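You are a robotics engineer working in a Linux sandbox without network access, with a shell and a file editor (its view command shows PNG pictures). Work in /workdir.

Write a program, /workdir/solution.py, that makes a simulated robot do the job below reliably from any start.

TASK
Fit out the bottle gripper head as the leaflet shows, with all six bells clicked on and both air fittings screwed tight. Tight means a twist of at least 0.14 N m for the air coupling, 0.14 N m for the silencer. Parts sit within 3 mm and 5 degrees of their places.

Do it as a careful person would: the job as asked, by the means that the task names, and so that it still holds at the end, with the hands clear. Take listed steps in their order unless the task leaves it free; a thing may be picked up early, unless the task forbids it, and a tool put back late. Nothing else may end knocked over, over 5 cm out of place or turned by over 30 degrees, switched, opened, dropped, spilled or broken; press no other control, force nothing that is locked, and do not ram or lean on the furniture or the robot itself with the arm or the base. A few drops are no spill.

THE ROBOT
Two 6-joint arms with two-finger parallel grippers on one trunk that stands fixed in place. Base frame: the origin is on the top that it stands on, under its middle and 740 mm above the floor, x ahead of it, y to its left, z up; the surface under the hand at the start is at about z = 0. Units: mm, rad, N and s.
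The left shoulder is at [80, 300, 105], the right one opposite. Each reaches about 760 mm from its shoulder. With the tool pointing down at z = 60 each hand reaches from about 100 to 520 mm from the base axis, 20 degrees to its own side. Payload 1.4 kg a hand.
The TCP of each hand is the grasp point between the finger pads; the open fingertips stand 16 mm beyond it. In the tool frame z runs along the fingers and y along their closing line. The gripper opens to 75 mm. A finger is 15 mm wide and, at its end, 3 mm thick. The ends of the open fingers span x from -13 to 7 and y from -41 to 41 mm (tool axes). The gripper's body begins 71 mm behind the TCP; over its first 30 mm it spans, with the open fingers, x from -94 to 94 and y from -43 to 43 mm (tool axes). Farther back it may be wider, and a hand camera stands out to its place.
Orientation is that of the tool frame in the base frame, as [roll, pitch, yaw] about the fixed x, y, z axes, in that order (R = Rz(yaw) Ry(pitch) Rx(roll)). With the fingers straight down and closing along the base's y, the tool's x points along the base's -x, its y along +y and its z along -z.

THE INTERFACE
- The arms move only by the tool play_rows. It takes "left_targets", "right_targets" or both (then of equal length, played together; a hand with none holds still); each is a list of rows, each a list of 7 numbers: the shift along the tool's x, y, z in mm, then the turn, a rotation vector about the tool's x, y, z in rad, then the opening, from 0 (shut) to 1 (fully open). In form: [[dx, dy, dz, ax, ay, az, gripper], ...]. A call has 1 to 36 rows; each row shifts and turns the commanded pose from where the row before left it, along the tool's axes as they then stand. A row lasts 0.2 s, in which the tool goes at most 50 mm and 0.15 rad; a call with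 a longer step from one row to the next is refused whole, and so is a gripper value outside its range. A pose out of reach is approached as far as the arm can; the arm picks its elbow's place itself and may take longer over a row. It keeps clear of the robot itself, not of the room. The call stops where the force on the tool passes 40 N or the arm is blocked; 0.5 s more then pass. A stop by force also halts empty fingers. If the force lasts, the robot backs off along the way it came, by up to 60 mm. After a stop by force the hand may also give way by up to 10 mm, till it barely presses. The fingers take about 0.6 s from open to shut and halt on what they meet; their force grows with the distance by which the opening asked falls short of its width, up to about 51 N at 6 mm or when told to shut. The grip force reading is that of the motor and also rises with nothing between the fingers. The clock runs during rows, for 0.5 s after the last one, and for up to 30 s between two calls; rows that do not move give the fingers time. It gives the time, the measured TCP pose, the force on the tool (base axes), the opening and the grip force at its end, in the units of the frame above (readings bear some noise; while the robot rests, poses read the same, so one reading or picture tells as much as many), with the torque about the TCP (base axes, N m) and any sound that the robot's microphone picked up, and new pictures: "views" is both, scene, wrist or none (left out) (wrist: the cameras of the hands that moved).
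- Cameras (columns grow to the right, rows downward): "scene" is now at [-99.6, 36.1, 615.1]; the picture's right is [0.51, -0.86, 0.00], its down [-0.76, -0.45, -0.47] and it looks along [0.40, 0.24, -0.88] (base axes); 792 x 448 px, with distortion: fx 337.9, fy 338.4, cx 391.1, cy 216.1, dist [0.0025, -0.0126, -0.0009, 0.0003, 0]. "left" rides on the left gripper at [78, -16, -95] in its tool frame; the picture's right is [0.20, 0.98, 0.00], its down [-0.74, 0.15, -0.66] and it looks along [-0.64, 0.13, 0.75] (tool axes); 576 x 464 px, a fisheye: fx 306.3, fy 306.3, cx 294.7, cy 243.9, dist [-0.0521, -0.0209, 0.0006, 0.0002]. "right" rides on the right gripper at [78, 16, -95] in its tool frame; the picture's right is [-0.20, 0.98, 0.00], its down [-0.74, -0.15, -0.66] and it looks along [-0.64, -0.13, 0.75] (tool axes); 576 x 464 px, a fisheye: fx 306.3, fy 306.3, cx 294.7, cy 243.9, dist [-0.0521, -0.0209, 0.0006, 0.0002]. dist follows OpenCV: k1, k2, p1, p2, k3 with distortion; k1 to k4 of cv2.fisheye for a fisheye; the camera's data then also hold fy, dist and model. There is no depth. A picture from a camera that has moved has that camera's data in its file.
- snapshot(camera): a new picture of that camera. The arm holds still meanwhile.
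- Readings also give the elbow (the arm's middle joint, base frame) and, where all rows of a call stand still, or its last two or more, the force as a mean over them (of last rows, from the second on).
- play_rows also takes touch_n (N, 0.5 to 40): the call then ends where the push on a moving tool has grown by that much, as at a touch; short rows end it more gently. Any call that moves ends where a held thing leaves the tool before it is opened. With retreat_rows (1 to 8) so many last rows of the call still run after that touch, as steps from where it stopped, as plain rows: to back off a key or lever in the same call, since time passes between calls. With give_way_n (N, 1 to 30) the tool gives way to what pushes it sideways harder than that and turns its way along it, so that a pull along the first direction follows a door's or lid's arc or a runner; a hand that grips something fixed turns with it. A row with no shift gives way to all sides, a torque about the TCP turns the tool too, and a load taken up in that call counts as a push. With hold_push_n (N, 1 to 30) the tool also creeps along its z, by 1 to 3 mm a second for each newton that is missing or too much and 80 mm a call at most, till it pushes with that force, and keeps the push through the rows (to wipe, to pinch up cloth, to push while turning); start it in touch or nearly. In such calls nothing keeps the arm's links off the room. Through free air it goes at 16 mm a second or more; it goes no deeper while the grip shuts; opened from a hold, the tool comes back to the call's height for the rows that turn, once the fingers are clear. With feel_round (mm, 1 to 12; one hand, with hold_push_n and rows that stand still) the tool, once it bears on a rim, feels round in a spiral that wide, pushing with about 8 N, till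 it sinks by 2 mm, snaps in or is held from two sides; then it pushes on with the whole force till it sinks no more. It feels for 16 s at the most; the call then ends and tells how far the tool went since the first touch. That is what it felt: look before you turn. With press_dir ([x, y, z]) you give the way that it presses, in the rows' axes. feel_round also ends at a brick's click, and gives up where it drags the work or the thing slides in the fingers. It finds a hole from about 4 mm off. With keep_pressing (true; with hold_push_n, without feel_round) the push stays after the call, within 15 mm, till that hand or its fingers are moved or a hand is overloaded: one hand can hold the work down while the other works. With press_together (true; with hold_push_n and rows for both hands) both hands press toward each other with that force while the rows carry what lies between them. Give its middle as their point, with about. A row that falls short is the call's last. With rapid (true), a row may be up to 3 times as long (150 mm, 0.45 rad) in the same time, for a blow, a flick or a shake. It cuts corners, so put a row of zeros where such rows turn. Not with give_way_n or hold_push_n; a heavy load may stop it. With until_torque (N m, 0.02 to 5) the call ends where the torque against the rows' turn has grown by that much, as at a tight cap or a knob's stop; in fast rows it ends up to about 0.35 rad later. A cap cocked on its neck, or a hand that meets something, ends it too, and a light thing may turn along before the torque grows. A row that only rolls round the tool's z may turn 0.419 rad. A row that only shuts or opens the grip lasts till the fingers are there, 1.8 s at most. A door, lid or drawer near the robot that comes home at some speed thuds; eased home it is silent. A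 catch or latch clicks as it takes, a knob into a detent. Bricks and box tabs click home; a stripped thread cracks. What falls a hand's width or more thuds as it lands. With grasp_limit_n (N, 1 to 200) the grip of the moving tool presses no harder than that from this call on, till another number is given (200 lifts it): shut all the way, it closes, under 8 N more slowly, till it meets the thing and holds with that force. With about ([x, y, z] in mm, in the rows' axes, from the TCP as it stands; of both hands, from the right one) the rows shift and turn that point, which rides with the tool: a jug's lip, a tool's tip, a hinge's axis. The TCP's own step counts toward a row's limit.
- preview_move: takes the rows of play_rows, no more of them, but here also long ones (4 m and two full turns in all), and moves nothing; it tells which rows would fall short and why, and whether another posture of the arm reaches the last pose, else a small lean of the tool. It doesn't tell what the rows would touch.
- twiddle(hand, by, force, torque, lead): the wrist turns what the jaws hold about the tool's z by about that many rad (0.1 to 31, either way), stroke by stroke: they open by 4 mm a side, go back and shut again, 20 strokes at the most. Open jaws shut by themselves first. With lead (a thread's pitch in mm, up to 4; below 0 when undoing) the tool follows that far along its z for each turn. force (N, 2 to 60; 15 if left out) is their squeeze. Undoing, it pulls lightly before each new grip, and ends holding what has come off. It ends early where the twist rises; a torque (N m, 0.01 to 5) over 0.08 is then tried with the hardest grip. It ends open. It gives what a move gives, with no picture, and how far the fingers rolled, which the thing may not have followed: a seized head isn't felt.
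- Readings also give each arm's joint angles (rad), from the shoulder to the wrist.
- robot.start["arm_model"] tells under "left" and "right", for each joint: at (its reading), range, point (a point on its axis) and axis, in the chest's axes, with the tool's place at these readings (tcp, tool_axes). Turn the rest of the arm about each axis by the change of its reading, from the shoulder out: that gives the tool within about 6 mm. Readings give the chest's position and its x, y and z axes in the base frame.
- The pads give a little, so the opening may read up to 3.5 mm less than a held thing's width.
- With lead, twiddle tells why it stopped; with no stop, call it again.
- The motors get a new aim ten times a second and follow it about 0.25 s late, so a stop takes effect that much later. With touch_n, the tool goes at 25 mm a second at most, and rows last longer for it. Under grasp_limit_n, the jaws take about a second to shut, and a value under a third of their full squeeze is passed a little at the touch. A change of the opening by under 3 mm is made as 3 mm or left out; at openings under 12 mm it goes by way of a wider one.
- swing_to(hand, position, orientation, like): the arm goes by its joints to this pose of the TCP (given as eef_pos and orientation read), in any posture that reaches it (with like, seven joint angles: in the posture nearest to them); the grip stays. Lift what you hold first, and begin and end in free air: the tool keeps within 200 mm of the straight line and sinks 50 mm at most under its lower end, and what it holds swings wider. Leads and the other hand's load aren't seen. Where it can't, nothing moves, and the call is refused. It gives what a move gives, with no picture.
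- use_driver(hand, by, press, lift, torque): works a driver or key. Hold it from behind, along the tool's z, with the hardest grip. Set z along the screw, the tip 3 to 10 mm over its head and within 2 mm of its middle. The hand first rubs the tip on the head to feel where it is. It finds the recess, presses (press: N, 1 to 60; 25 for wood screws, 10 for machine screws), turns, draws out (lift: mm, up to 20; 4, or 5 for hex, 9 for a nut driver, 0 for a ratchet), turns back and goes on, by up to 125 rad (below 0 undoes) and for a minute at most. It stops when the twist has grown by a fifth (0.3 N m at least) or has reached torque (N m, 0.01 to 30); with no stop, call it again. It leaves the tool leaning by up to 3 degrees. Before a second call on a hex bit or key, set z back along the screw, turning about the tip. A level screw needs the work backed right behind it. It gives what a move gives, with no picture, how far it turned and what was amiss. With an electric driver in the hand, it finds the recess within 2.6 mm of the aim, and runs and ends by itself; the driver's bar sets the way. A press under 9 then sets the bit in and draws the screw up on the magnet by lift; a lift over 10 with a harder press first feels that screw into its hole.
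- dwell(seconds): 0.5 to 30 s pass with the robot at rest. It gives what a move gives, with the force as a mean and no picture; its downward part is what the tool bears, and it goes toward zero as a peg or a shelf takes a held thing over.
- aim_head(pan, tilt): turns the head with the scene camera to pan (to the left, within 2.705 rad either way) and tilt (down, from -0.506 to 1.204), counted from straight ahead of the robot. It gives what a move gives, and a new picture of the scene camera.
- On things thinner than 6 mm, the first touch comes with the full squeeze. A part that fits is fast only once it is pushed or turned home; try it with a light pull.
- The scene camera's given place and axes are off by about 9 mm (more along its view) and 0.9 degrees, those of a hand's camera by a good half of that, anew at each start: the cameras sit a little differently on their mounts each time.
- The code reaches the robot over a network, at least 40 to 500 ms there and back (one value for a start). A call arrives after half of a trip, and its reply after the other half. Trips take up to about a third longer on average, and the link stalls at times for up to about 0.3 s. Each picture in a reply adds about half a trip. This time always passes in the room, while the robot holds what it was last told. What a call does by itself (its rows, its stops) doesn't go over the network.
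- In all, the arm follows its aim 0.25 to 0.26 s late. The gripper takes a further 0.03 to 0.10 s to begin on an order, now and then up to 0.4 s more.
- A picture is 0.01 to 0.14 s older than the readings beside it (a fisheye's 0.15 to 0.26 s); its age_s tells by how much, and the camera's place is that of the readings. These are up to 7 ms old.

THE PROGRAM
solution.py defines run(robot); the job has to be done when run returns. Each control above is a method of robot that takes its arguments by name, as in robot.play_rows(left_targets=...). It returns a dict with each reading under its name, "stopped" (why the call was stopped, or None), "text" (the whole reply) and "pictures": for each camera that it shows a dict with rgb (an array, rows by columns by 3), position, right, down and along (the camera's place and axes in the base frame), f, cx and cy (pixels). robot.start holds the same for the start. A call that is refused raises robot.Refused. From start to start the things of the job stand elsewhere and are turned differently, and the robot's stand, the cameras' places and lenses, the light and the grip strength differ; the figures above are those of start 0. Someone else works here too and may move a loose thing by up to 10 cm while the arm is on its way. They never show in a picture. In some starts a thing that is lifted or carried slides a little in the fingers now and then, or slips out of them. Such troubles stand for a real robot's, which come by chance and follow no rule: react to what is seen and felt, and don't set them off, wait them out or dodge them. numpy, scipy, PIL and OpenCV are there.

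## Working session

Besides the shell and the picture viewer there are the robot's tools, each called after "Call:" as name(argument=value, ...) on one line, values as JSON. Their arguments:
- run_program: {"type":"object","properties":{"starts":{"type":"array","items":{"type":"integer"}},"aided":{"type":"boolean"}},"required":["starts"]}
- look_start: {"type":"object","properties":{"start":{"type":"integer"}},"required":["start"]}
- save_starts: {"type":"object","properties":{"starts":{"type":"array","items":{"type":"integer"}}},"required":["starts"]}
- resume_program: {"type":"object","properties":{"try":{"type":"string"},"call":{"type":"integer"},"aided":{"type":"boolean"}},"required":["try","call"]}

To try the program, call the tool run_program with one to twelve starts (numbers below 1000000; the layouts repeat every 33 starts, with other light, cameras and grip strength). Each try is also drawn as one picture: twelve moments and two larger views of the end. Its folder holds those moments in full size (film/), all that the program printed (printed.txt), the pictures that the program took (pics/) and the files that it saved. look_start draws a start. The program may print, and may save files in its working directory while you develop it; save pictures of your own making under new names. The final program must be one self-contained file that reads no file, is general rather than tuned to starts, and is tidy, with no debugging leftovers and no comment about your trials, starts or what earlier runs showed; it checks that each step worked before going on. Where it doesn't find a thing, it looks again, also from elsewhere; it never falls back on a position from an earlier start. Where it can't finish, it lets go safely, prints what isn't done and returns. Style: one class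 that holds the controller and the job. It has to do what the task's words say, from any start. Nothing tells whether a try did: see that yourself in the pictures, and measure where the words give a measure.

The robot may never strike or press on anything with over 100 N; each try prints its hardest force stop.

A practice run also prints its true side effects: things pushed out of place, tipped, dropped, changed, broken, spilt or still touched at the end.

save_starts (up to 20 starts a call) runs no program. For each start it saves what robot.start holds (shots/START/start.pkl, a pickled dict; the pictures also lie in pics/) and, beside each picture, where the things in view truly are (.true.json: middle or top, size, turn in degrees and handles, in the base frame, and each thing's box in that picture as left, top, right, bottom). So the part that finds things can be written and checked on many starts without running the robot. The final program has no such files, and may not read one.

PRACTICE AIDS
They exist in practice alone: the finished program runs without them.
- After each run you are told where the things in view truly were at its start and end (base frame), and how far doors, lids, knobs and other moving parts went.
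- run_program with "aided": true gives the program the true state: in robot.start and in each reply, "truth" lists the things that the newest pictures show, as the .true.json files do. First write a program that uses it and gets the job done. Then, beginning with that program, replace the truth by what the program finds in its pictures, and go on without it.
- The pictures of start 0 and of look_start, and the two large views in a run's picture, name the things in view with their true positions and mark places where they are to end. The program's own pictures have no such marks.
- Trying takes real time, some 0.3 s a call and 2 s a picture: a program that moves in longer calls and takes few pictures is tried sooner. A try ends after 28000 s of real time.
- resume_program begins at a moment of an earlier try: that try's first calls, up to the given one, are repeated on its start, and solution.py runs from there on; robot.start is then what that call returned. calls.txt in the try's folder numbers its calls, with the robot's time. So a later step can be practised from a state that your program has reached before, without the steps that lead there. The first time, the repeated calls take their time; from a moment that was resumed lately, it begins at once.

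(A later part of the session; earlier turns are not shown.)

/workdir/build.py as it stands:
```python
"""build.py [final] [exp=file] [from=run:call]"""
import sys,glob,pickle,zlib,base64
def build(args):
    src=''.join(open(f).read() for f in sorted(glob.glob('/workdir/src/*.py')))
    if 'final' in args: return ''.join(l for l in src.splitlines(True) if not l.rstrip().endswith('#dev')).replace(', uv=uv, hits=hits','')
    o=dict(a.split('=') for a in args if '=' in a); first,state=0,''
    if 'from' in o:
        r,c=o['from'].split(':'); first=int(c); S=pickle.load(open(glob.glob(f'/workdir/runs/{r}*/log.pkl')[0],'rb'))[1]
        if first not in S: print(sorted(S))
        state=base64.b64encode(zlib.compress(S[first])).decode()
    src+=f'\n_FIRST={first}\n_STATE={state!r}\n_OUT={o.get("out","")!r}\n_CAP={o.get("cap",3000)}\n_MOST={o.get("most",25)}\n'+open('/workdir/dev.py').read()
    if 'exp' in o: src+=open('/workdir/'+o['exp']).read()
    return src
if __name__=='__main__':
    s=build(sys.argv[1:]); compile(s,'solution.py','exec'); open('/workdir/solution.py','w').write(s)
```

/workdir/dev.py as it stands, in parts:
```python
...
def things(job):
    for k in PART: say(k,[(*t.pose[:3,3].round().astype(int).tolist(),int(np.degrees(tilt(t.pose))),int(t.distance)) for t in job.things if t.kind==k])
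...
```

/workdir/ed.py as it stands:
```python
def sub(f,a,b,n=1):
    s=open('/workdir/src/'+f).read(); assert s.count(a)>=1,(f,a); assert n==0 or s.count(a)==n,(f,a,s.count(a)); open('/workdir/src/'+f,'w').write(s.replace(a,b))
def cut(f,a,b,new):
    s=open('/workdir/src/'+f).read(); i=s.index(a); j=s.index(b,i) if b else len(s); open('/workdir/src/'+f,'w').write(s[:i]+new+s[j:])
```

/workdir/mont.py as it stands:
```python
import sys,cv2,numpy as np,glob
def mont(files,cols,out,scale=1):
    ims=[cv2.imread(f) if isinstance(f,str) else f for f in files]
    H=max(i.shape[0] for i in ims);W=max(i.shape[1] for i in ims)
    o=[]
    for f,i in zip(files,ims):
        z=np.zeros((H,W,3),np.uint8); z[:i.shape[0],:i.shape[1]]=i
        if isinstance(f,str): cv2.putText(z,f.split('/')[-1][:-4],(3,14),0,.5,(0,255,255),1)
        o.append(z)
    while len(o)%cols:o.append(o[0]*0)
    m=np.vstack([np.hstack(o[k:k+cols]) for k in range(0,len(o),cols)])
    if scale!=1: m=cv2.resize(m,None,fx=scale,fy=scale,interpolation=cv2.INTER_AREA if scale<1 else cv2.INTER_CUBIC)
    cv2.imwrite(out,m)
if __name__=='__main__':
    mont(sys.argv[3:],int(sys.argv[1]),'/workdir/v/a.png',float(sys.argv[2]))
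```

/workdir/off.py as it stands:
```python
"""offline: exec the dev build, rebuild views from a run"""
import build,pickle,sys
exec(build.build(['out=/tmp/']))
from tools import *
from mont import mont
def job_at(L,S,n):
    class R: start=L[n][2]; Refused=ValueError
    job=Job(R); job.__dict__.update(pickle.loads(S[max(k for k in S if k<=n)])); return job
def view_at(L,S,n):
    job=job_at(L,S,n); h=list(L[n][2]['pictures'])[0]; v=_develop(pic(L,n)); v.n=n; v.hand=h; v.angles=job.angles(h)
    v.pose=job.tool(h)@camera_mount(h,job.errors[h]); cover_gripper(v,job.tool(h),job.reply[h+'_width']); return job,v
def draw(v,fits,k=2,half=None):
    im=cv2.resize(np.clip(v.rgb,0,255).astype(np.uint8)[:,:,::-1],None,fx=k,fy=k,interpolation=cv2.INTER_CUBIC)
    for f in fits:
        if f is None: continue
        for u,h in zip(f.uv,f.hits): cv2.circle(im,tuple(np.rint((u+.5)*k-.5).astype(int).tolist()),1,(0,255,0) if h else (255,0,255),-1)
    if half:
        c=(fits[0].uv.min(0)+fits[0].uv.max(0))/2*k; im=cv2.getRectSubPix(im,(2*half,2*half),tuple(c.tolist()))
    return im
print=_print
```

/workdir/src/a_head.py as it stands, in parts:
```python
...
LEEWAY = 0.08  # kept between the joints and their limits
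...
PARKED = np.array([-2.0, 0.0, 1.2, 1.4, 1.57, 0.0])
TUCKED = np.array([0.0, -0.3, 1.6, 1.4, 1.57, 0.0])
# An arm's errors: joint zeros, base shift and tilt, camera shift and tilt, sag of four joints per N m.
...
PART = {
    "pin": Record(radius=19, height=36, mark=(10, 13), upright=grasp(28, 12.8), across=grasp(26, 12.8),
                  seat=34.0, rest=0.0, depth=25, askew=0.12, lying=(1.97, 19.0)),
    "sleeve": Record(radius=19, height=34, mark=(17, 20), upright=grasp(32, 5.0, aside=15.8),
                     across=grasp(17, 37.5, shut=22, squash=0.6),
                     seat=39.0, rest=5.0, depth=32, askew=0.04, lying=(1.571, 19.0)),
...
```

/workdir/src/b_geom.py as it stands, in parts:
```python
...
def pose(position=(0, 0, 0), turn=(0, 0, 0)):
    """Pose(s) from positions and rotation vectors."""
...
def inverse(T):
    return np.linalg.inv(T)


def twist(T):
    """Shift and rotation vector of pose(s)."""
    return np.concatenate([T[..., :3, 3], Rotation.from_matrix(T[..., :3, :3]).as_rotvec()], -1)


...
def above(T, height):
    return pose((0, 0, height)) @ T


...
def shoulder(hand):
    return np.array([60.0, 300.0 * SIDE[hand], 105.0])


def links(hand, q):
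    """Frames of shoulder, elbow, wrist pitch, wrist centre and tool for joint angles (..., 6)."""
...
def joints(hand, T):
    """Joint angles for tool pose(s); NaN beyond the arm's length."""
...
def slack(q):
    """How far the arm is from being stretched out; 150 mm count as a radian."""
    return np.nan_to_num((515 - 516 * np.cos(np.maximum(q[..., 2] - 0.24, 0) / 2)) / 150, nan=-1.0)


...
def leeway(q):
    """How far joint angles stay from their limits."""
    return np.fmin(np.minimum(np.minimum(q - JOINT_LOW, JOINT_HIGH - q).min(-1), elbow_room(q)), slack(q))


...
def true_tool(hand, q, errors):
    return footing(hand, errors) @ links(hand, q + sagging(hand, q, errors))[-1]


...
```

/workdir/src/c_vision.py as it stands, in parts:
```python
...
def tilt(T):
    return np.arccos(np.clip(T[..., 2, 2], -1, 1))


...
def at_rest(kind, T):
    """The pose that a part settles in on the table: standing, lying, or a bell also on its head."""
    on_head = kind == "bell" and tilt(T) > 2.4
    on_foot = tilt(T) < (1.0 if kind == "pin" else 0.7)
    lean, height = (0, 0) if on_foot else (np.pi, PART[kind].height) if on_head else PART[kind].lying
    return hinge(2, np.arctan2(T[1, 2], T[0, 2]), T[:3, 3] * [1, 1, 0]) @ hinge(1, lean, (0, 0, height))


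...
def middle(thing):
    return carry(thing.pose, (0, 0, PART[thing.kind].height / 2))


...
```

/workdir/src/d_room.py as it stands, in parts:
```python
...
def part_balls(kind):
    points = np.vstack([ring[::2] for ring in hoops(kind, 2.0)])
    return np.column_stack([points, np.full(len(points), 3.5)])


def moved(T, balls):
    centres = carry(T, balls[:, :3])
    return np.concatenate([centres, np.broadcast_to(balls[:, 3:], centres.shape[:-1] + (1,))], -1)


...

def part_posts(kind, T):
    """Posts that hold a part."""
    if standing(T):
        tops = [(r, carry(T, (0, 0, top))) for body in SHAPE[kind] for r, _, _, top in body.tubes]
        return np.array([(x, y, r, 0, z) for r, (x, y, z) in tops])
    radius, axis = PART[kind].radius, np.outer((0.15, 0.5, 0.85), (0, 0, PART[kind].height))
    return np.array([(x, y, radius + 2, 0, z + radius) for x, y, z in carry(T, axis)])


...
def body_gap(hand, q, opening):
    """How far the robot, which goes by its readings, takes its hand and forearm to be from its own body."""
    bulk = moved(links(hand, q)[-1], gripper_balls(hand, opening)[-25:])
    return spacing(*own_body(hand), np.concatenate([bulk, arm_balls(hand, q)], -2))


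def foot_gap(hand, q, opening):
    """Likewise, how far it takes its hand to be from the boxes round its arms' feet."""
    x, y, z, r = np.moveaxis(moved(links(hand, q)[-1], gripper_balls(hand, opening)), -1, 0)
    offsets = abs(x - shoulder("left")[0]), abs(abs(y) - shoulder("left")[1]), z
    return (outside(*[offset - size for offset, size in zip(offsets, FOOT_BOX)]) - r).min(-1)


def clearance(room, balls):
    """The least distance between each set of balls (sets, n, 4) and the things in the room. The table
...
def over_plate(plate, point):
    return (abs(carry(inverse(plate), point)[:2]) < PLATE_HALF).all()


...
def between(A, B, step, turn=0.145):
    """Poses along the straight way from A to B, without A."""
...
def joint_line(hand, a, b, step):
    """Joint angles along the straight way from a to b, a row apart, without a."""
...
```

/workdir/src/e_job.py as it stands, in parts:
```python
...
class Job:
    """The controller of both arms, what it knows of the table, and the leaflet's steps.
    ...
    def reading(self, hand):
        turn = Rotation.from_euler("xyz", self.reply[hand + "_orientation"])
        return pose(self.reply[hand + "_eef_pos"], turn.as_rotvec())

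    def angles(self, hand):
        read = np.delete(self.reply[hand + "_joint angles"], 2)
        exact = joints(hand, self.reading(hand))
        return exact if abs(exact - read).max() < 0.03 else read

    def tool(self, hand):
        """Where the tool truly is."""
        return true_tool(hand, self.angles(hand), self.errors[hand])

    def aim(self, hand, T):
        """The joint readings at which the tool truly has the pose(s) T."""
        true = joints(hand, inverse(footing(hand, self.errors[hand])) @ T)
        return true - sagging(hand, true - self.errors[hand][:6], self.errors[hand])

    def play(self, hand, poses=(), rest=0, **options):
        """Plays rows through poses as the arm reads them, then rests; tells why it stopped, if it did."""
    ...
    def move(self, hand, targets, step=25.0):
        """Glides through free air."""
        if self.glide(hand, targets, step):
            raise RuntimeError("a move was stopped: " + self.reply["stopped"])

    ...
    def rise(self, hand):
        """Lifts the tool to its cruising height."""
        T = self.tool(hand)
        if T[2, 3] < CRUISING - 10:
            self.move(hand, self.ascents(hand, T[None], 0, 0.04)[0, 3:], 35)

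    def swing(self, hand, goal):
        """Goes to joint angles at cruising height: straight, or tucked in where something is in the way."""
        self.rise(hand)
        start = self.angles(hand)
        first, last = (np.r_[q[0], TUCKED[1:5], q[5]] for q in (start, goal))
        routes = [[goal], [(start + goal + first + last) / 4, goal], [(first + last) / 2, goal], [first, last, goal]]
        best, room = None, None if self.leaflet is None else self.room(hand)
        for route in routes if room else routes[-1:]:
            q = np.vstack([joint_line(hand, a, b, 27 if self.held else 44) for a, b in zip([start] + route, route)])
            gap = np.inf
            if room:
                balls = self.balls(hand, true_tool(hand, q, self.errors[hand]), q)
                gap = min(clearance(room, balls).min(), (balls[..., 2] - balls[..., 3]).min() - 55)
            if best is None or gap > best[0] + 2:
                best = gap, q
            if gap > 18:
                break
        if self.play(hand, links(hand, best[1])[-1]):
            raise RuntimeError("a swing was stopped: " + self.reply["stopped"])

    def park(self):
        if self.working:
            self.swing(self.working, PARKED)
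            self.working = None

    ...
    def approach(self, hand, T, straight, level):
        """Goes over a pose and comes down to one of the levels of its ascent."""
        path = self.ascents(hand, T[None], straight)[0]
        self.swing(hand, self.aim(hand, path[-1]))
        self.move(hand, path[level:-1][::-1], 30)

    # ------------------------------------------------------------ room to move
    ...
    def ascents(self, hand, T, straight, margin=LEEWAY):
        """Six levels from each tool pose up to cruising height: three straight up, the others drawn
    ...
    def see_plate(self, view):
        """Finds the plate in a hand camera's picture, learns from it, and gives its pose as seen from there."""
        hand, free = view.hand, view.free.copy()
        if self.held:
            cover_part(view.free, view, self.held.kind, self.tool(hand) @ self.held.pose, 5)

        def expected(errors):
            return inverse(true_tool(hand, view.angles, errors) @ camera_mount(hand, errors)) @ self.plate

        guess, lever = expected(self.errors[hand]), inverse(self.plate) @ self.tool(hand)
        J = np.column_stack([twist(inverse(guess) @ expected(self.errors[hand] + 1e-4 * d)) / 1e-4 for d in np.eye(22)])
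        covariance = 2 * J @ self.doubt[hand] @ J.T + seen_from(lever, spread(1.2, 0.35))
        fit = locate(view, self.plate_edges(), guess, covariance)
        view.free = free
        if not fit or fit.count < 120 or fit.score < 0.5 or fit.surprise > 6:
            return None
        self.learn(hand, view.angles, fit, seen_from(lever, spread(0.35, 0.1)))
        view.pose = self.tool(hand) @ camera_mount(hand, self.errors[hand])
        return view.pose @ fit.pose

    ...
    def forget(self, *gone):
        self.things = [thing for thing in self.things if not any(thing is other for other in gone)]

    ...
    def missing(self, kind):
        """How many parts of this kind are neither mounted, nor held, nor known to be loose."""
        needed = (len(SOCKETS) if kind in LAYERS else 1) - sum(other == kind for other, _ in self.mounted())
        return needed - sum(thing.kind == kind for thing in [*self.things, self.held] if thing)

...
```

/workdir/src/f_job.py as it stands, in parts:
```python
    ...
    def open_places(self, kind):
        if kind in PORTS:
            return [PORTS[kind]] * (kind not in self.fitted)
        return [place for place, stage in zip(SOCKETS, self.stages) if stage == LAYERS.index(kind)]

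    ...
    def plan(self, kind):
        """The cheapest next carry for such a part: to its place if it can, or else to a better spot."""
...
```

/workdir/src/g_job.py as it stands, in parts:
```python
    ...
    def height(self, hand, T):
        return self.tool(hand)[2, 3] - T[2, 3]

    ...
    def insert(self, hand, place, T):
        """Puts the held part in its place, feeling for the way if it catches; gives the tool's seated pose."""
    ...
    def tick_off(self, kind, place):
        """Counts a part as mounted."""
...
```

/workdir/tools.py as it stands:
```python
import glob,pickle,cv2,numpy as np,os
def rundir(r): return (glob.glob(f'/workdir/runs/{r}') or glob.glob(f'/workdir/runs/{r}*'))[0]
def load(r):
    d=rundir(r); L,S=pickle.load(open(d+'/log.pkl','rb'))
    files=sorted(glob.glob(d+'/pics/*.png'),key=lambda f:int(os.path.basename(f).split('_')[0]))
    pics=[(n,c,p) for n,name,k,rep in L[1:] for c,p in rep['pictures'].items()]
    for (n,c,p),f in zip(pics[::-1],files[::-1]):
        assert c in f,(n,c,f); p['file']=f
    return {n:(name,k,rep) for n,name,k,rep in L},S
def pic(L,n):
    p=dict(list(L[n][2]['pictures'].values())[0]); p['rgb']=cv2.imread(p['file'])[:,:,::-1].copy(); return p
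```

```bash
cd /workdir && cp -r src src_bak12 && cat > /tmp/e.py <<'E'
from ed import *
cut('e_job.py','    def swing(self, hand, goal):','    def park(self):','''    def route(self, hand, start, goal):
        """Joint angles from start to goal at cruising height: straight, or tucked in where something is in the way."""
        first, last = (np.r_[q[0], TUCKED[1:5], q[5]] for q in (start, goal))
        routes = [[goal], [(start + goal + first + last) / 4, goal], [(first + last) / 2, goal], [first, last, goal]]
        best, room = None, None if self.leaflet is None else self.room(hand)
        for route in routes if room else routes[-1:]:
            q = np.vstack([joint_line(hand, a, b, 27 if self.held else 44) for a, b in zip([start] + route, route)])
            gap = np.inf
            if room:
                balls = self.balls(hand, true_tool(hand, q, self.errors[hand]), q)
                gap = min(clearance(room, balls).min(), lowest(balls).min() - 55)
            if best is None or gap > best[0] + 2:
                best = gap, q
            if gap > 18:
                break
        return best[1]

    def swing(self, hand, goal):
        """Goes to joint angles by way of the cruising height."""
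        self.rise(hand)
        if self.play(hand, links(hand, self.route(hand, self.angles(hand), goal))[-1]):
            raise RuntimeError("a swing was stopped: " + self.reply["stopped"])

    def headroom(self, hand, way):
        """How much lower each tool pose may be. Loose things get a wide berth, since someone may have moved them."""
        room, steps = self.room(hand), -12.0 * np.arange(1, 16)
        room.posts = np.vstack([room.posts, *[(*middle(thing)[:2], 130, 0, 48) for thing in self.things]])
        floor = 70 if any(self.missing(kind) > 0 for kind in PART) else 28
        drop, free = np.zeros(len(way)), np.arange(len(way))
        for step in steps:
            T = above(way[free], step)
            q = self.aim(hand, T)
            free, T, q = (each[leeway(q) > LEEWAY] for each in (free, T, q))
            if not len(free):
                break
            balls, opening = self.balls(hand, T, q), self.reply[hand + "_width"]
            free = free[(clearance(room, balls) > 22) & (lowest(balls) > floor)
                        & (body_gap(hand, q, opening) > 40) & (foot_gap(hand, q, opening) > 25)]
            drop[free] = -step
        return drop

    def ferry(self, hand, descent):
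        """Carries the held part to the end of a descent, no higher than need be: if it slips, it has not far to fall."""
        ascent = self.ascents(hand, self.tool(hand)[None], 0, 0.04)[0, 2:]
        q = self.route(hand, *self.aim(hand, np.array([ascent[-1], descent[0]])))
        corners = np.vstack([ascent, true_tool(hand, q[:-1], self.errors[hand]), descent])
        way = np.array([T for A, B in zip(corners, corners[1:]) for T in between(A, B, 30)])
        steps = way[1:] - way[:-1]
        run = np.cumsum([0, *np.linalg.norm(steps[:, :2, 3], axis=1) + 60 * np.linalg.norm(steps[:, :3, :3], axis=(1, 2))])
        least = way[:, 2, 3] - np.r_[self.headroom(hand, way[:-1]), 0]
        way[:, 2, 3] = np.minimum(way[:, 2, 3], (least - 0.7 * np.maximum(abs(run - run[:, None]) - 32, 0)).max(1))
        poses = [self.reading(hand)]
        for k, q in enumerate(self.aim(hand, way), 1):
            T = links(hand, q)[-1]
            if k == len(way) or np.linalg.norm(twist(inverse(poses[-1]) @ T) * [1, 1, 1, 200, 200, 200]) > 10:
                poses += between(poses[-1], T, min(34, 4 + 100 * slack(q)))
        if self.play(hand, poses[1:]):
            raise RuntimeError("a carry was stopped: " + self.reply["stopped"])

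''')
sub('e_job.py','''        self.swing(hand, self.aim(hand, path[-1]))
        self.move(hand, path[level:-1][::-1], 30)
''','''        if self.held:
            self.ferry(hand, path[level:][::-1])
        else:
            self.swing(hand, self.aim(hand, path[-1]))
            self.move(hand, path[level:-1][::-1], 30)
''')
sub('d_room.py','''def part_posts(kind, T):''','''def lowest(balls):
    return (balls[..., 2] - balls[..., 3]).min(-1)


def part_posts(kind, T):''')
E
PYTHONPATH=. python3 /tmp/e.py; grep -n "lowest" src/*.py | cut -c1-150; cat fake.py | head -60
```

```text
src/d_room.py:41:def lowest(balls):
src/e_job.py:103:                gap = min(clearance(room, balls).min(), lowest(balls).min() - 55)
src/e_job.py:129:            free = free[(clearance(room, balls) > 22) & (lowest(balls) > floor)
src/e_job.py:308:    def outlooks(self, hand, spot, farthest, lowest):
src/e_job.py:317:        usable = np.flatnonzero(in_sight & (leeway(q) > 0.15) & (T[:, 2, 3] > lowest) & (T[:, 2, 2] < -0.72))
src/e_job.py:506:        for hand, lowest in product(hands, (CRUISING - 5, 90)):
src/e_job.py:507:            q, distance = self.outlooks(hand, spot, 370, lowest)
"""a kinematic dry run: no errors, start pictures only"""
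import pickle,sys,numpy as np
exec(open('/workdir/solution.py').read())
s=pickle.load(open('shots/5/start.pkl','rb'))
class R:
    Refused=ValueError
    start=s
    def __init__(me): me.s=dict(s)
    def play_rows(me,**k):
        for h in SIDE:
            if h+'_targets' in k:
                T=pose(me.s[h+'_eef_pos'],Rotation.from_euler('xyz',me.s[h+'_orientation']).as_rotvec())
                for r in k[h+'_targets']:
                    assert np.linalg.norm(r[:3])<=50 and np.linalg.norm(r[3:6])<=.15,r
                    T=T@untwist(np.array(r[:6]))
                me.s[h+'_eef_pos']=T[:3,3]; me.s[h+'_orientation']=Rotation.from_matrix(T[:3,:3]).as_euler('xyz'); me.s[h+'_joint angles']=np.insert(joints(h,T),2,0)
                print(h,len(k[h+'_targets']),T[:3,3],joints(h,T))
        me.s['stopped']=None
        return dict(me.s)
    def aim_head(me,**k): return dict(me.s)
_OUT='/tmp/'
run(R())
```

```bash
cd /workdir && sed -i 's/def lowest(balls)/def bottom(balls)/' src/d_room.py && sed -i 's/lowest(balls)/bottom(balls)/' src/e_job.py && cat > u15.py <<'E'
import os; os.environ['OMP_NUM_THREADS']=os.environ['OPENBLAS_NUM_THREADS']='1'
exec(open('off.py').read())
import time
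def setpose(job,h,T,w):
    q=job.aim(h,T); R=links(h,q)[-1]; r=dict(job.reply)
    r[h+'_eef_pos']=R[:3,3]; r[h+'_orientation']=Rotation.from_matrix(R[:3,:3]).as_euler('xyz'); r[h+'_joint angles']=np.insert(q,2,0); r[h+'_width']=w; job.reply=r; job.opening[h]=0
def virtual(job,verbose):
    rows=[]
    for kind in PART:
        k=0
        while job.open_places(kind) and k<14:
            p=job.plan(kind); k+=1
            if p is None: print('STUCK'); return rows
            job.working=h=p.hand; th=p.thing; job.forget(th)
            setpose(job,h,above(p.grip,14),p.how.width*p.how.squash); job.held=Record(kind=kind,pose=inverse(p.grip)@th.pose,how=p.how)
            got=[]; job.play=lambda hand,poses=(),**k: got.extend(poses)
            t=time.time()
            job.approach(h,p.goal,14,3) if p.place is None else job.approach(h,p.goal,PART[kind].depth+13,2)
            t=time.time()-t
            R=np.array([T for A,B in zip([job.reading(h)]+got,got) for T in between(A,B,8)]); q=joints(h,R); T=true_tool(h,q,job.errors[h])
            b=bottom(moved(T@job.held.pose,part_balls(kind))); c=clearance(job.room(h),job.balls(h,T,q)); ti=np.degrees(tilt(T@job.held.pose))
            hz=np.linalg.norm(T[:,:2,3]-T[0,:2,3],axis=1); hz2=np.linalg.norm(T[:,:2,3]-T[-1,:2,3],axis=1); mid=(hz>6)&(hz2>6)
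            over=np.array([over_plate(job.plate,x) for x in T[:,:3,3]])
            row=(len(got),b[~over].mean(),b[~over].max(),c[mid].min() if mid.any() else 99,ti.max()-max(ti[0],ti[-1]),leeway(q).min(),min(body_gap(h,q,job.reply[h+'_width']).min(),99),t); rows.append(row)
            if verbose or row[3]<15 or row[4]>15 or row[2]>150 or row[5]<0.02: print(' ',kind,h,th.pose[:2,3].round(),p.goal[:2,3].round(),np.round(row,2),b[::4].astype(int) if verbose else '')
            job.held=None
            if p.place is None:
                rest=p.goal@inverse(p.grip)@th.pose
                job.things.append(Record(kind=th.kind,pose=at_rest(kind,rest),distance=300))
            else: job.tick_off(kind,p.place)
    return rows
for r in sys.argv[2:]:
    L,S=load(r); job=job_at(L,S,min(S)); job.working=None; rows=np.array(virtual(job,sys.argv[1]=='v')); print(r,rows.mean(0),flush=True)
E
python3 u15.py v 030_start139
```

```text
  pin right [ 394. -503.] [ 481. -212.] [20.   67.19 81.07 23.04  6.78  0.22 99.    0.04] [18 47 74 80 72 72 72 72 71 71 71 83 83 83 83 68]
  pin right [ 286. -411.] [ 423. -153.] [21.   71.7  81.15 23.61  3.33  0.26 86.58  0.03] [17 47 74 81 79 80 81 81 81 80 90 90 89 87 85 68]
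  pin right [ 368. -337.] [365. -95.] [16.   65.   86.82 22.72  0.    0.3  99.    0.03] [18 47 69 86 86 86 87 87 86 86 86 86 80]
  pin right [456. -58.] [ 422. -269.] [18.   69.43 96.7  26.92  6.87  0.12 99.    0.03] [18 46 65 76 82 96 96 96 97 97 85 85 74]
  pin right [ 684. -222.] [ 336. -458.] [28.   72.53 80.62 37.05  0.78  0.1  99.    0.05] [16 35 53 71 79 79 78 79 79 78 78 80 80 80 79 80 80 80 79 74 50]
  pin right [ 341. -461.] [ 364. -211.] [16.   70.31 85.1  25.75  0.01  0.36 99.    0.03] [18 47 71 76 73 73 73 73 81 85 85 85 85 68]
  pin right [ 731. -161.] [ 370. -457.] [28.   72.54 81.91 32.67  0.05  0.05 99.    0.05] [14 30 48 67 79 79 79 80 80 80 80 80 77 73 81 81 81 81 81 80 80 68 43]
  pin right [ 376. -461.] [ 306. -153.] [20.   73.49 99.27 28.84  0.01  0.31 99.    0.03] [18 47 74 81 76 74 75 75 84 87 99 99 99 98 95 80]
  sleeve right [ 534. -386.] [ 484. -227.] [13.   69.26 83.09 30.22  3.26  0.16 99.    0.03] [ 18  45  71  81  81  82  83  88  97 100  88]
  sleeve right [ 487. -499.] [ 427. -168.] [24.   63.8  81.49 22.53  6.73  0.13 99.    0.04] [ 18  43  62  67  69  70  70  70  70  78  82  90  94  94  93  95 100  81]
  sleeve right [ 587. -331.] [ 370. -110.] [20.   67.32 90.07 22.71  0.06  0.16 99.    0.03] [ 18  45  69  79  77  79  90 103 106 106  98 103 105 105 102 100  81]
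  sleeve right [ 596. -110.] [ 420. -285.] [16.   65.4  98.33 25.61  0.    0.11 99.    0.04] [ 18  41  54  69  86  97  98 100 106 106 105  95]
  sleeve right [ 628. -420.] [ 382. -490.] [14.   42.49 67.72 73.36  0.03  0.19 99.    0.04] [18 46 67 62 45 39 35 31 35 36 39]
  sleeve right [ 394. -479.] [ 368. -227.] [15.   62.48 96.09 22.96  0.01  0.28 99.    0.03] [ 18  37  37  37  44  59  75  90  96  96  95 100  94]
  sleeve right [ 789. -421.] [ 414. -455.] [20.   37.17 42.77 22.26  0.35  0.05 83.16  0.05] [15 30 39 38 38 38 38 34 40 42 42 38 34 37 39]
  sleeve right [ 429. -444.] [ 314. -167.] [ 17.    68.75 100.72  25.93   0.03   0.23  99.     0.03] [ 18  38  41  57  75  91 100 100 100 100 100  99  99 100  81]
  bell right [274.  18.] [ 479. -212.] [ 18.    81.61 102.68  28.74   0.01   0.33  99.     0.03] [ 17  46  73  81  81  93 102 102 102 102 102 102 102 102 101  95]
  bell right [131. -33.] [ 423. -153.] [19.   61.35 87.72 28.61  3.33  0.16 51.29  0.04] [ 18  35  50  65  69  72  81  87  99 105 104 104 103 102  97]
  bell right [349.  57.] [365. -95.] [ 13.    64.7  101.67  29.07   5.46   0.15  99.     0.03] [ 15  37  51  64  83 101 101 102  89]
  bell right [193. 186.] [ 421. -269.] [ 33.    76.97 120.48  20.51   3.1    0.09  59.46   0.04] [ 16  38  58  77  79  78  78  71  68  56  47  55  72  89 108 120 120 120 119 119 118 117 115 114  98]
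  bell left [ 50. 146.] [ 305. -149.] [ 28.   103.4  150.68  28.2    1.93   0.15  35.4    0.07] [ 18  47  73  96 109 125 141 150 150 146 133 117 102  86  70  67  84  96  99 101 101  82]
  bell right [-80. -59.] [269.  64.] [ 38.   118.62 199.25   3.44  45.85   0.13   4.24   0.1 ] [ 19  48  75 101 117 124 118 118 137 156 175 191 199 198 196 194 193 192 191 183 168 151 134 117 100  83  67  55  42  37  38  35  36  37  35]
  bell right [272.  70.] [ 364. -212.] [ 20.    69.02 112.9   21.28   3.12   0.13  99.     0.03] [ 18  40  56  72  87 100 116 117 118 118 117 116 115 113  90]
  coupling left [136. 267.] [233.   4.] [ 27.    88.11 133.24  32.92   0.     0.06  32.69   0.05] [ 19  50  70  88 112 132 128 126 125 124 125 113  95  77  58  39  38  56  56]
  coupling left [235.   0.] [289. -78.] [12.   57.56 78.54 28.48  3.41  0.27 99.    0.04] [17 40 60 74 78 78 66]
  silencer left [336. 290.] [215. -21.] [ 24.    63.73 123.74  21.73  19.63   0.17  92.19   0.05] [ 21  50  78 104 121 123 109  86  63  39  32  32  33  34  36  41  58  58]
  silencer left [207. -26.] [199. 101.] [19.   38.75 54.44 51.37  0.76  0.14 60.78  0.05] [20 38 34 35 34 37 45 54]
  silencer right [199. 102.] [ 496. -286.] [ 33.    66.16 119.42  23.44  10.29   0.2   99.     0.05] [ 17  36  36  36  36  35  35  38  47  50  62  79  93 106 119 119 119 119 119 119 119 119 119 101  78  60]
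030_start139 [21.07 68.89 97.78 28.    4.47  0.18 85.24  0.04]
```

```bash
cd /workdir && (timeout 570 python3 u15.py q $(tr ' ' '\n' < /tmp/lay.txt | head -16) > /tmp/r1.txt 2>&1 &) ; timeout 570 python3 u15.py q $(tr ' ' '\n' < /tmp/lay.txt | tail -n +17) > /tmp/r2.txt 2>&1; sleep 5; cat /tmp/r1.txt /tmp/r2.txt | tr -s ' ' | cut -c1-130
```

```text
023_start33 [20.4 60.58 84.62 32.2 2.12 0.19 84.11 0.05]
 sleeve right [ 181. -279.] [ 281. -264.] [17. 69.8 95.55 29.97 17.12 0.1 34.85 0.03] 
023_start34 [22.84 64.44 92.98 27.72 2.33 0.22 80.75 0.04]
 pin left [157. 243.] [362. 341.] [ 22. 90.57 126.75 24.21 37.81 0.08 27.2 0.04] 
023_start35 [20.85 63.75 88.17 29.84 3.22 0.21 80.54 0.05]
021_start3 [ 23.22 71.1 101.01 25.83 3.04 0.21 84.62 0.04]
 sleeve right [ 130. -235.] [ 267. -149.] [19. 79.13 99.46 31.48 17.07 0.09 25.35 0.04] 
021_start4 [22.13 66.63 95.81 27.68 2.55 0.23 78.33 0.04]
 bell right [421. 114.] [341. 125.] [ 27. 70.52 116.57 10.91 5.01 0.09 99. 0.04] 
018_start5 [20.72 63.22 89.61 29.47 2.53 0.24 87.78 0.05]
018_start6 [21.38 69.48 92.23 29.59 3.2 0.22 86.83 0.04]
 bell left [ 46. 141.] [ 300. -155.] [ 29. 112.57 162.34 28.06 2.1 0.14 40.67 0.06] 
 bell right [-84. -65.] [ 360. -216.] [ 38. 143.95 196.18 1.29 32.9 0.08 4.28 0.18] 
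023_start40 [ 21.15 71.35 100.56 27.75 3.2 0.18 84.63 0.05]
018_start8 [20.33 66.05 87.67 32.54 1.5 0.22 83.09 0.04]
 bell right [125. 18.] [ 361. -200.] [ 22. 80.59 127.13 27.03 16.5 0.13 51.01 0.04] 
021_start9 [20.56 63.58 89.57 31.35 3.28 0.18 82.11 0.04]
 sleeve right [ 143. -219.] [ 372. -148.] [21. 65.98 89.01 27.93 17.09 0.11 38.26 0.05] 
021_start10 [21.75 66.3 91.34 27.73 1.96 0.21 89.31 0.04]
 sleeve right [ 176. -327.] [ 351. -252.] [17. 65.62 88.5 28.3 17.17 0.08 39. 0.04] 
 bell right [105. -26.] [ 349. -238.] [ 25. 77.54 120.86 26.4 20.83 0.17 43.97 0.05] 
018_start12 [25.08 65.23 92.89 31.54 4.09 0.19 81.64 0.05]
 pin right [ 133. -409.] [ 272. -563.] [22. 71.04 91.45 46.56 44.68 0.08 46.3 0.04] 
 bell left [424. 68.] [ 271. -186.] [20. 71.59 83.18 9.98 0. 0.1 99. 0.04] 
 coupling left [229. 91.] [ 312. -125.] [13. 45.54 78.61 10.29 3.41 0.11 91.49 0.05] 
021_start13 [21.52 62.91 89.56 30.85 3.97 0.21 82.39 0.05]
021_start14 [20.29 66.97 90.4 30.12 1.54 0.22 86.55 0.04]
021_start15 [19.89 64.29 87.42 32.55 2.58 0.19 90.64 0.04]
021_start16 [20.79 68.3 92.96 28.97 2.21 0.23 81.12 0.04]
 sleeve right [ 312. -228.] [279. 132.] [22. 51.78 95.18 12.13 3.3 0.11 79.19 0.05] 
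022_start17 [20.79 66.56 96.77 26.58 2.06 0.17 80.59 0.04]
023_start51 [21.25 59.68 84.1 34.28 1.93 0.21 84.63 0.04]
 pin right [ 541. -143.] [339. 167.] [23. 70.2 78.03 11.09 0.02 0.1 99. 0.04] 
 sleeve left [633. 1.] [248. 621.] [ 51. 88.27 137.92 20.71 24.92 0.09 69.28 0.09] 
023_start52 [23.33 66.45 92.68 27.04 2.19 0.22 81.75 0.05]
 pin right [ 179. -277.] [ 275. -266.] [ 16. 77.5 105.77 29.62 17.17 0.09 31.32 0.03] 
022_start20 [20.36 62.7 87.41 31.33 1.79 0.22 83.77 0.04]
 bell left [-119. 87.] [197. 78.] [ 32. 129.12 191.72 4.81 24.39 0.13 5.44 0.08] 
 coupling right [ -66. -126.] [ 442. -418.] [ 50. 126.64 225.74 12.2 24.38 0.11 12.31 0.13] 
023_start54 [21.14 70.08 96.29 28.4 3.58 0.18 83.53 0.04]
 bell left [-220. 138.] [221. -68.] [ 39. 135.09 189.13 15.23 14.7 0.13 15.05 0.09] 
 bell left [ 30. -125.] [-256. 103.] [ 46. 146.5 228.34 -15.11 24.36 0.09 -15.01 0.09] 
 bell left [-276. 89.] [205. 175.] [ 49. 130.73 202.06 7.21 0. 0.14 7.63 0.12] 
 coupling left [191. 86.] [-254. 104.] [ 35. 146.9 216.72 15.96 14.64 0.14 15.8 0.11] 
 coupling left [-267. 96.] [184. 149.] [ 34. 150.09 216.44 15.14 0. 0.14 15.05 0.1 ] 
023_start55 [ 22.45 77.66 107.67 27.66 3.42 0.19 75.49 0.05]
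022_start23 [21.27 67.75 90.67 29.19 2.2 0.21 89.8 0.05]
 pin right [445. -98.] [345. 163.] [18. 70.4 79.96 11.09 0. 0.1 99. 0.04] 
022_start25 [20.54 60.96 85.39 30.98 2.09 0.23 84.47 0.05]
022_start26 [19.88 66.26 87.32 29.27 3.07 0.19 86.57 0.04]
 bell left [597. 195.] [ 265. -191.] [ 39. 73.31 113.75 9.91 0.14 0.09 99. 0.05] 
021_start27 [21.04 65.71 89.29 29.03 2.33 0.2 80.09 0.05]
 bell left [154. 350.] [160. 602.] [26. 72.12 97.9 29.03 51.39 0.09 43.64 0.05] 
023_start61 [22.74 64.4 86.45 30.68 3.03 0.22 89.45 0.04]
 pin right [ 166. -334.] [ 366. -473.] [ 23. 79.18 114.03 45.64 20.56 0.09 17.42 0.05] 
023_start62 [19.6 66.15 91.58 32.18 3.07 0.23 73.17 0.05]
022_start30 [19.88 67.1 91.38 30.3 2.35 0.22 87.7 0.05]
 sleeve right [ 138. -227.] [ 221. -283.] [15. 64.47 89.49 24.78 17.08 0.11 32.89 0.02] 
023_start64 [22.5 66.83 95.01 28.71 2.87 0.21 76.67 0.05]
 sleeve right [ 633. -344.] [ 276. -164.] [ 30. 82.19 130.67 6.12 3.02 0.08 68.49 0.06] 
 bell left [476. 111.] [ 352. -144.] [ 20. 73.94 115.46 9.94 0.01 0.09 99. 0.04] 
 coupling left [622. 217.] [476. 245.] [26. 55.82 81.26 28.16 15.94 0.13 99. 0.05] 
023_start65 [21.62 68.47 94.67 28.7 2.4 0.2 87.81 0.04]
```

```bash
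cd /workdir && cat > u16.py <<'E'
src=open('u15.py').read().split("for r in sys.argv")[0]
exec(src)
import copy
cases=[]
_route=Job.route
def gap_of(job,hand,q):
    balls=job.balls(hand,true_tool(hand,q,job.errors[hand]),q)
    return min(clearance(job.room(hand),balls).min(),bottom(balls).min()-55)
def route(job,hand,start,goal):
    q=_route(job,hand,start,goal)
    g=gap_of(job,hand,q)
    top=true_tool(hand,q,job.errors[hand])[:,2,3].max()
    if g<18 or top>200:
        j=copy.copy(job); j.things=list(job.things); j.stages=list(job.stages); j.fitted=list(job.fitted); j.play=None; j.robot=None
        cases.append((j.__dict__,hand,start,goal,g,top))
    return q
Job.route=route
for r in sys.argv[2:]:
    L,S=load(r); job=job_at(L,S,min(S)); job.working=None; virtual(job,False)
pickle.dump(cases,open(sys.argv[1],'wb'))
E
python3 u16.py /tmp/c1.pkl 023_start40 023_start54 023_start65 021_start13 >/dev/null & python3 u16.py /tmp/c2.pkl 023_start55 030_start139 018_start5 022_start23 > /dev/null; wait
cat > u17.py <<'E'
exec(open('off.py').read())
cases=pickle.load(open('/tmp/c1.pkl','rb'))+pickle.load(open('/tmp/c2.pkl','rb'))
vias=[np.array([0,a,b,c,1.57,0]) for a in (-0.9,-0.6,-0.3,0,0.3) for b in (1.0,1.3,1.6,1.9,2.1,2.3) for c in (1.15,1.45)]
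vias=[v for v in vias if leeway(v)>0.06 and 120<links('left',v)[-1][2,3]<330 and a_ok(v)] if 0 else [v for v in vias if leeway(v)>0.06 and 120<links('left',v)[-1][2,3]<330]
for v in vias: T=links('left',v)[-1]; print(v[1:4],(T[:3,3]-shoulder('left')*[1,1,0]).round(),round(np.pi-v[1:4].sum(),2))
for d,hand,start,goal,g,top in cases:
    job=Job.__new__(Job); job.__dict__.update(d); room=job.room(hand); res=[]
    for v in vias:
        first,last=(np.r_[q[0],v[1:5],q[5]] for q in (start,goal)); gs=[]
        for route in [[(start + goal + first + last) / 4, goal], [(first + last) / 2, goal], [first, last, goal]]:
            q=np.vstack([joint_line(hand,a,b,27) for a,b in zip([start]+route,route)])
            balls=job.balls(hand,true_tool(hand,q,job.errors[hand]),q)
            gs.append(min(clearance(room,balls).min(),bottom(balls).min()-55))
        res.append((round(max(gs)),int(np.argmax(gs)),*v[1:4].tolist()))
    print(hand,start.round(1),goal.round(1),round(g),round(top),sorted(res)[::-1][:3])
E
python3 u17.py
```

```text
[-0.9   1.6   1.45] [102.  -0. 327.] 0.99
[-0.9   1.9   1.15] [164.  -0. 284.] 0.99
[-0.9   1.9   1.45] [106.  -0. 239.] 0.69
[-0.9   2.1   1.15] [160.  -0. 214.] 0.79
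[-0.9   2.1   1.45] [ 94.  -0. 181.] 0.49
[-0.6   1.6   1.45] [164.  -0. 293.] 0.69
[-0.6   1.9   1.15] [210.  -0. 233.] 0.69
[-0.6   1.9   1.45] [142.  -0. 207.] 0.39
[-0.6   2.1   1.15] [186.  -0. 167.] 0.49
[-0.6   2.1   1.45] [114.  -0. 156.] 0.19
[-0.3   1.3   1.45] [235.  -0. 327.] 0.69
[-0.3   1.6   1.15] [281.  -0. 267.] 0.69
[-0.3   1.6   1.45] [213.  -0. 242.] 0.39
[-0.3   1.9   1.15] [240.  -0. 171.] 0.39
[-0.3   1.9   1.45] [167.  -0. 167.] 0.09
[-0.3   2.1   1.45] [124.  -0. 126.] -0.11
[0.   1.3  1.15] [359.  -0. 279.] 0.69
[0.   1.3  1.45] [291.  -0. 253.] 0.39
[0.   1.6  1.15] [318.  -0. 183.] 0.39
[0.   1.6  1.45] [245.  -0. 179.] 0.09
[0.   1.9  1.45] [178.  -0. 121.] -0.21
[0.3  1.   1.15] [437.  -0. 267.] 0.69
[0.3  1.   1.45] [369.  -0. 242.] 0.39
[0.3  1.3  1.15] [396.  -0. 171.] 0.39
[0.3  1.3  1.45] [323.  -0. 167.] 0.09
right [-0.2  0.9  0.7  0.4  1.8  0.6] [-0.5 -0.3  2.3 -0.   1.4  0.4] 65 205 [(65, 0, 0.3, 1.3, 1.15), (65, 0, 0.3, 1.0, 1.45), (65, 0, 0.3, 1.0, 1.15)]
left [ 1.9 -0.7  2.1  1.3  2.   0.8] [1.1 0.7 0.8 1.1 1.6 0. ] 34 215 [(34, 0, 0.0, 1.9, 1.45), (34, 0, 0.0, 1.3, 1.45), (34, 0, -0.3, 2.1, 1.45)]
right [ 2.3  0.1  1.6  1.5  1.7 -0.8] [ 0.5  0.1  1.6  1.4  1.8 -1.6] 3 259 [(26, 2, -0.6, 2.1, 1.15), (25, 2, -0.6, 2.1, 1.45), (23, 2, -0.6, 1.9, 1.45)]
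right [-0.1  0.7  0.7  1.2  1.7  0.2] [ 0.4 -0.4  2.   1.   1.6  0.1] 50 202 [(50, 0, 0.3, 1.3, 1.45), (50, 0, 0.3, 1.3, 1.15), (50, 0, 0.3, 1.0, 1.45)]
left [ 1.2 -0.5  2.   1.3  1.8  0.7] [ 1.2  0.6  0.8  1.3  1.5 -0.1] 30 202 [(30, 0, 0.3, 1.3, 1.45), (30, 0, 0.3, 1.3, 1.15), (30, 0, 0.3, 1.0, 1.45)]
left [ 2.4  0.1  1.6  1.4  1.6 -0.8] [ 1.   0.1  1.6  1.4  1.6 -0. ] 5 246 [(40, 2, -0.6, 1.9, 1.45), (39, 2, -0.9, 2.1, 1.15), (38, 2, -0.6, 2.1, 1.15)]
right [ 2.3 -0.2  1.9  1.4  1.6 -1. ] [-0.3  0.5  1.1  1.3  1.6 -0. ] 12 249 [(58, 2, -0.9, 1.9, 1.45), (53, 2, -0.6, 1.9, 1.45), (47, 2, -0.9, 1.9, 1.15)]
right [1.3 0.7 0.8 1.3 2.2 1. ] [-1.   0.3  1.5  1.4  0.9  1. ] 68 208 [(79, 1, 0.3, 1.0, 1.45), (79, 1, 0.3, 1.0, 1.15), (79, 1, 0.0, 1.3, 1.45)]
right [-0.1  0.7  0.8  1.2  1.7  0.2] [ 0.6 -0.4  2.   1.   1.6  0. ] 21 226 [(35, 2, 0.0, 1.3, 1.45), (35, 2, -0.3, 1.6, 1.45), (35, 2, -0.6, 1.9, 1.45)]
left [ 0.2  0.6  1.   1.1  1.5 -0. ] [1.1 0.6 0.9 1.1 1.6 0.1] 39 226 [(41, 2, 0.3, 1.0, 1.45), (41, 2, 0.0, 1.6, 1.45), (41, 2, 0.0, 1.6, 1.15)]
left [-0.3  0.3  1.3  1.2  1.5 -0.1] [1.  0.4 1.1 1.2 1.6 0. ] 29 217 [(35, 2, 0.3, 1.3, 1.45), (35, 2, 0.3, 1.0, 1.45), (35, 2, 0.3, 1.0, 1.15)]
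right [-0.7  0.7  0.7  1.1  1.6  0.1] [ 0.4 -0.5  2.1  1.1  1.9  0.6] 64 209 [(64, 0, 0.3, 1.3, 1.45), (64, 0, 0.3, 1.3, 1.15), (64, 0, 0.3, 1.0, 1.45)]
right [1.1 0.7 0.7 1.3 1.6 0.1] [-0.1 -0.4  2.   1.2  1.7  0.4] 31 201 [(38, 2, 0.0, 1.3, 1.45), (38, 2, -0.3, 1.9, 1.45), (38, 2, -0.3, 1.6, 1.15)]
right [0.2 0.9 0.8 0.5 1.6 0.4] [-0.1 -0.3  2.3  0.2  1.6  0.4] 66 207 [(66, 0, 0.3, 1.3, 1.15), (66, 0, 0.3, 1.0, 1.45), (66, 0, 0.3, 1.0, 1.15)]
right [-0.   0.9  0.8  0.5  1.6  0.4] [-0.2 -0.3  2.3  0.2  1.6  0.4] 62 204 [(62, 0, 0.3, 1.3, 1.15), (62, 0, 0.3, 1.0, 1.45), (62, 0, 0.3, 1.0, 1.15)]
left [-0.2 -0.5  2.1  1.3  1.1 -1. ] [1.1 0.5 1.1 1.  1.6 0. ] 23 219 [(34, 2, -0.6, 1.9, 1.45), (34, 1, -0.6, 1.6, 1.45), (34, 1, -0.9, 2.1, 1.15)]
left [ 2.6  0.2  1.4  1.3  1.6 -0. ] [1.2 0.5 1.  1.4 1.6 0.1] 16 241 [(34, 2, -0.6, 2.1, 1.45), (34, 2, -0.6, 2.1, 1.15), (34, 2, -0.6, 1.9, 1.45)]
left [1.6 0.5 1.1 1.4 1.6 1.9] [2.6 0.4 1.2 1.4 1.6 0. ] -15 265 [(0, 2, -0.9, 1.6, 1.45), (-3, 2, -0.3, 1.3, 1.45), (-5, 2, -0.6, 1.6, 1.45)]
left [ 2.6 -0.1  1.9  0.7  1.6  0. ] [-0.  -0.5  2.3  1.4  0.9  1.5] 7 258 [(48, 2, -0.6, 1.9, 1.45), (48, 2, -0.6, 1.6, 1.45), (48, 2, -0.9, 1.9, 1.45)]
left [ 1.  -0.1  1.8  1.3  1.6  0.3] [2.6 0.4 1.1 1.4 1.6 0. ] 16 241 [(82, 2, -0.6, 1.6, 1.45), (82, 2, -0.9, 1.9, 1.15), (82, 2, -0.9, 1.6, 1.45)]
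left [ 2.6 -0.1  1.9  0.7  1.6  0. ] [ 1.5 -0.2  2.   1.4  2.2 -0.4] 15 242 [(64, 2, -0.6, 1.9, 1.45), (64, 2, -0.6, 1.6, 1.45), (64, 2, -0.9, 1.9, 1.45)]
right [0.2 0.8 0.8 0.8 1.9 0.3] [-0.5 -0.4  2.2  0.5  1.6  0. ] 68 201 [(68, 0, 0.3, 1.3, 1.45), (68, 0, 0.3, 1.3, 1.15), (68, 0, 0.3, 1.0, 1.45)]
right [ 0.2  0.8  0.7  0.7  1.6 -0. ] [-0.4 -0.3  2.2  0.4  1.7  0.1] 68 204 [(68, 0, 0.3, 1.3, 1.15), (68, 0, 0.3, 1.0, 1.45), (68, 0, 0.3, 1.0, 1.15)]
right [-0.2  0.9  0.7  0.3  1.8  0.7] [-0.5 -0.3  2.3 -0.1  1.5  0.5] 64 205 [(64, 0, 0.3, 1.3, 1.15), (64, 0, 0.3, 1.0, 1.45), (64, 0, 0.3, 1.0, 1.15)]
left [ 1.9 -0.7  2.1  1.3  1.9  0.7] [1.1 0.6 0.8 1.1 1.6 0. ] 34 215 [(34, 0, 0.0, 1.9, 1.45), (34, 0, 0.0, 1.6, 1.45), (34, 0, 0.0, 1.3, 1.45)]
right [ 2.4 -0.2  1.9  1.2  2.4  1.3] [1.1 0.  1.8 0.5 1.6 0. ] 5 254 [(32, 2, -0.6, 2.1, 1.15), (30, 2, -0.6, 1.9, 1.15), (29, 2, -0.6, 1.9, 1.45)]
right [0.9 0.7 0.7 1.3 1.9 0.6] [ 1.   0.6  0.9  1.1  1.5 -0.1] 28 230 [(28, 2, -0.3, 1.9, 1.15), (28, 1, -0.6, 2.1, 1.45), (28, 0, 0.3, 1.0, 1.45)]
left [-0.2  0.5  1.   1.4  1.6  0.1] [1.  0.4 1.1 1.3 1.6 0.2] 30 220 [(33, 2, 0.3, 1.0, 1.45), (33, 2, 0.3, 1.0, 1.15), (33, 2, 0.0, 1.6, 1.45)]
left [-0.7  0.2  1.4  1.3  1.6  0. ] [1.  0.4 1.1 1.3 1.6 0.2] 28 213 [(36, 2, 0.3, 1.0, 1.45), (36, 2, 0.3, 1.0, 1.15), (36, 2, 0.0, 1.3, 1.45)]
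```

```bash
cd /workdir && cat > /tmp/e.py <<'E'
from ed import *
sub('a_head.py','''TUCKED = np.array([0.0, -0.3, 1.6, 1.4, 1.57, 0.0])''','''TUCKED, DRAWN_IN = (-0.3, 1.6, 1.4, 1.57), (-0.6, 1.9, 1.45, 1.57)  # the middle four joints on the way round things''')
cut('e_job.py','        first, last = (np.r_[q[0], TUCKED','            gap = np.inf','''        first, last = (np.r_[q[0], TUCKED, q[5]] for q in (start, goal))
        routes = [[], [(start + goal + first + last) / 4], [(first + last) / 2], [first, last],
                  [np.r_[q[0], DRAWN_IN, q[5]] for q in (start, goal)]]
        best, room = None, None if self.leaflet is None else self.room(hand)
        for via in routes if room else [[first, last]]:
            legs = zip([start, *via], [*via, goal])
            q = np.vstack([joint_line(hand, a, b, 27 if self.held else 44) for a, b in legs])
''')
sub('e_job.py','''        steps = way[1:] - way[:-1]
        run = np.cumsum([0, *np.linalg.norm(steps[:, :2, 3], axis=1) + 60 * np.linalg.norm(steps[:, :3, :3], axis=(1, 2))])
''','''        steps = np.diff(way, axis=0, prepend=way[:1])
        run = np.cumsum(np.linalg.norm(steps[:, :2, 3], axis=1) + 60 * np.linalg.norm(steps[:, :3, :3], axis=(1, 2)))
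''')
sub('e_job.py','''no higher than need be: if it slips, it has not far to fall."""''','''no higher than need be, so that it cannot fall far."""''')
E
PYTHONPATH=. python3 /tmp/e.py; grep -n TUCKED src/*.py x1[1-4].py; python3 u15.py q 023_start40 023_start54 023_start55 023_start65 | tr -s ' '; cat x11.py; python3 build.py cap=2400 most=12
```

```text
src/a_head.py:33:TUCKED, DRAWN_IN = (-0.3, 1.6, 1.4, 1.57), (-0.6, 1.9, 1.45, 1.57)  # the middle four joints on the way round things
src/e_job.py:95:        first, last = (np.r_[q[0], TUCKED, q[5]] for q in (start, goal))
 bell left [ 46. 141.] [ 300. -155.] [ 29. 112.57 162.34 28.06 2.1 0.14 40.67 0.06] 
 bell right [-84. -65.] [ 360. -216.] [ 33. 77.13 145.3 21.94 30.22 0.08 19.88 0.08] 
023_start40 [20.96 68.88 98.67 28.52 3.1 0.18 85.21 0.04]
 bell left [-119. 87.] [197. 78.] [ 36. 87.36 111.37 39.58 21.62 0.13 35.17 0.08] 
 coupling right [ -66. -126.] [ 442. -418.] [ 48. 94.81 134.27 40.51 21.61 0.15 42.97 0.14] 
023_start54 [21.21 67.54 90.36 30.57 3.39 0.18 85.61 0.04]
 bell left [ 30. -125.] [-256. 103.] [ 46. 146.5 228.34 -15.11 24.36 0.09 -15.01 0.1 ] 
023_start55 [22.21 72.31 98.12 30.21 3.25 0.19 79.27 0.05]
 sleeve right [ 633. -344.] [ 276. -164.] [ 30. 82.19 130.67 6.12 3.02 0.08 68.49 0.06] 
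 bell left [476. 111.] [ 352. -144.] [ 20. 73.94 115.46 9.94 0.01 0.09 99. 0.04] 
 coupling left [622. 217.] [476. 245.] [26. 55.82 81.26 28.16 15.94 0.13 99. 0.05] 
023_start65 [21.62 68.47 94.67 28.7 2.4 0.2 87.81 0.04]

_rng = np.random.default_rng(int(_tm.time() * 1e6) % 2 ** 31)
_pick, _play, _look = Job.pick, Job.play, Job.look
_DROP = [None]
def _pick2(self, plan):
    ok = _pick(self, plan)
    _DROP[0] = int(_rng.integers(1, 21)) if self.held and _rng.uniform() < 0.2 else None
    return ok
def _look2(self, hand):
    _DROP[0] = None
    return _look(self, hand)
def _play2(self, hand, poses=(), rest=0, **options):
    if _DROP[0] is not None and self.held and not options:
        if len(poses) >= _DROP[0]:
            k, _DROP[0] = _DROP[0], None
            _play(self, hand, poses[:k]); keep = self.opening[hand]
            self.grip(hand, self.held.how.width + (9 if self.held.how.aside else 14)); self.play(hand, rest=2); self.grip(hand, keep)
            say('  DROPPED', self.held.kind, self.tool(hand)[:3, 3].round(), 'over plate' if over_plate(self.plate, self.tool(hand)[:3, 3]) else '')
            self.reply['stopped'] = 'injected drop'
            return 'injected drop'
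        _DROP[0] -= len(poses)
    return _play(self, hand, poses, rest, **options)
Job.pick, Job.play, Job.look = _pick2, _play2, _look2
```

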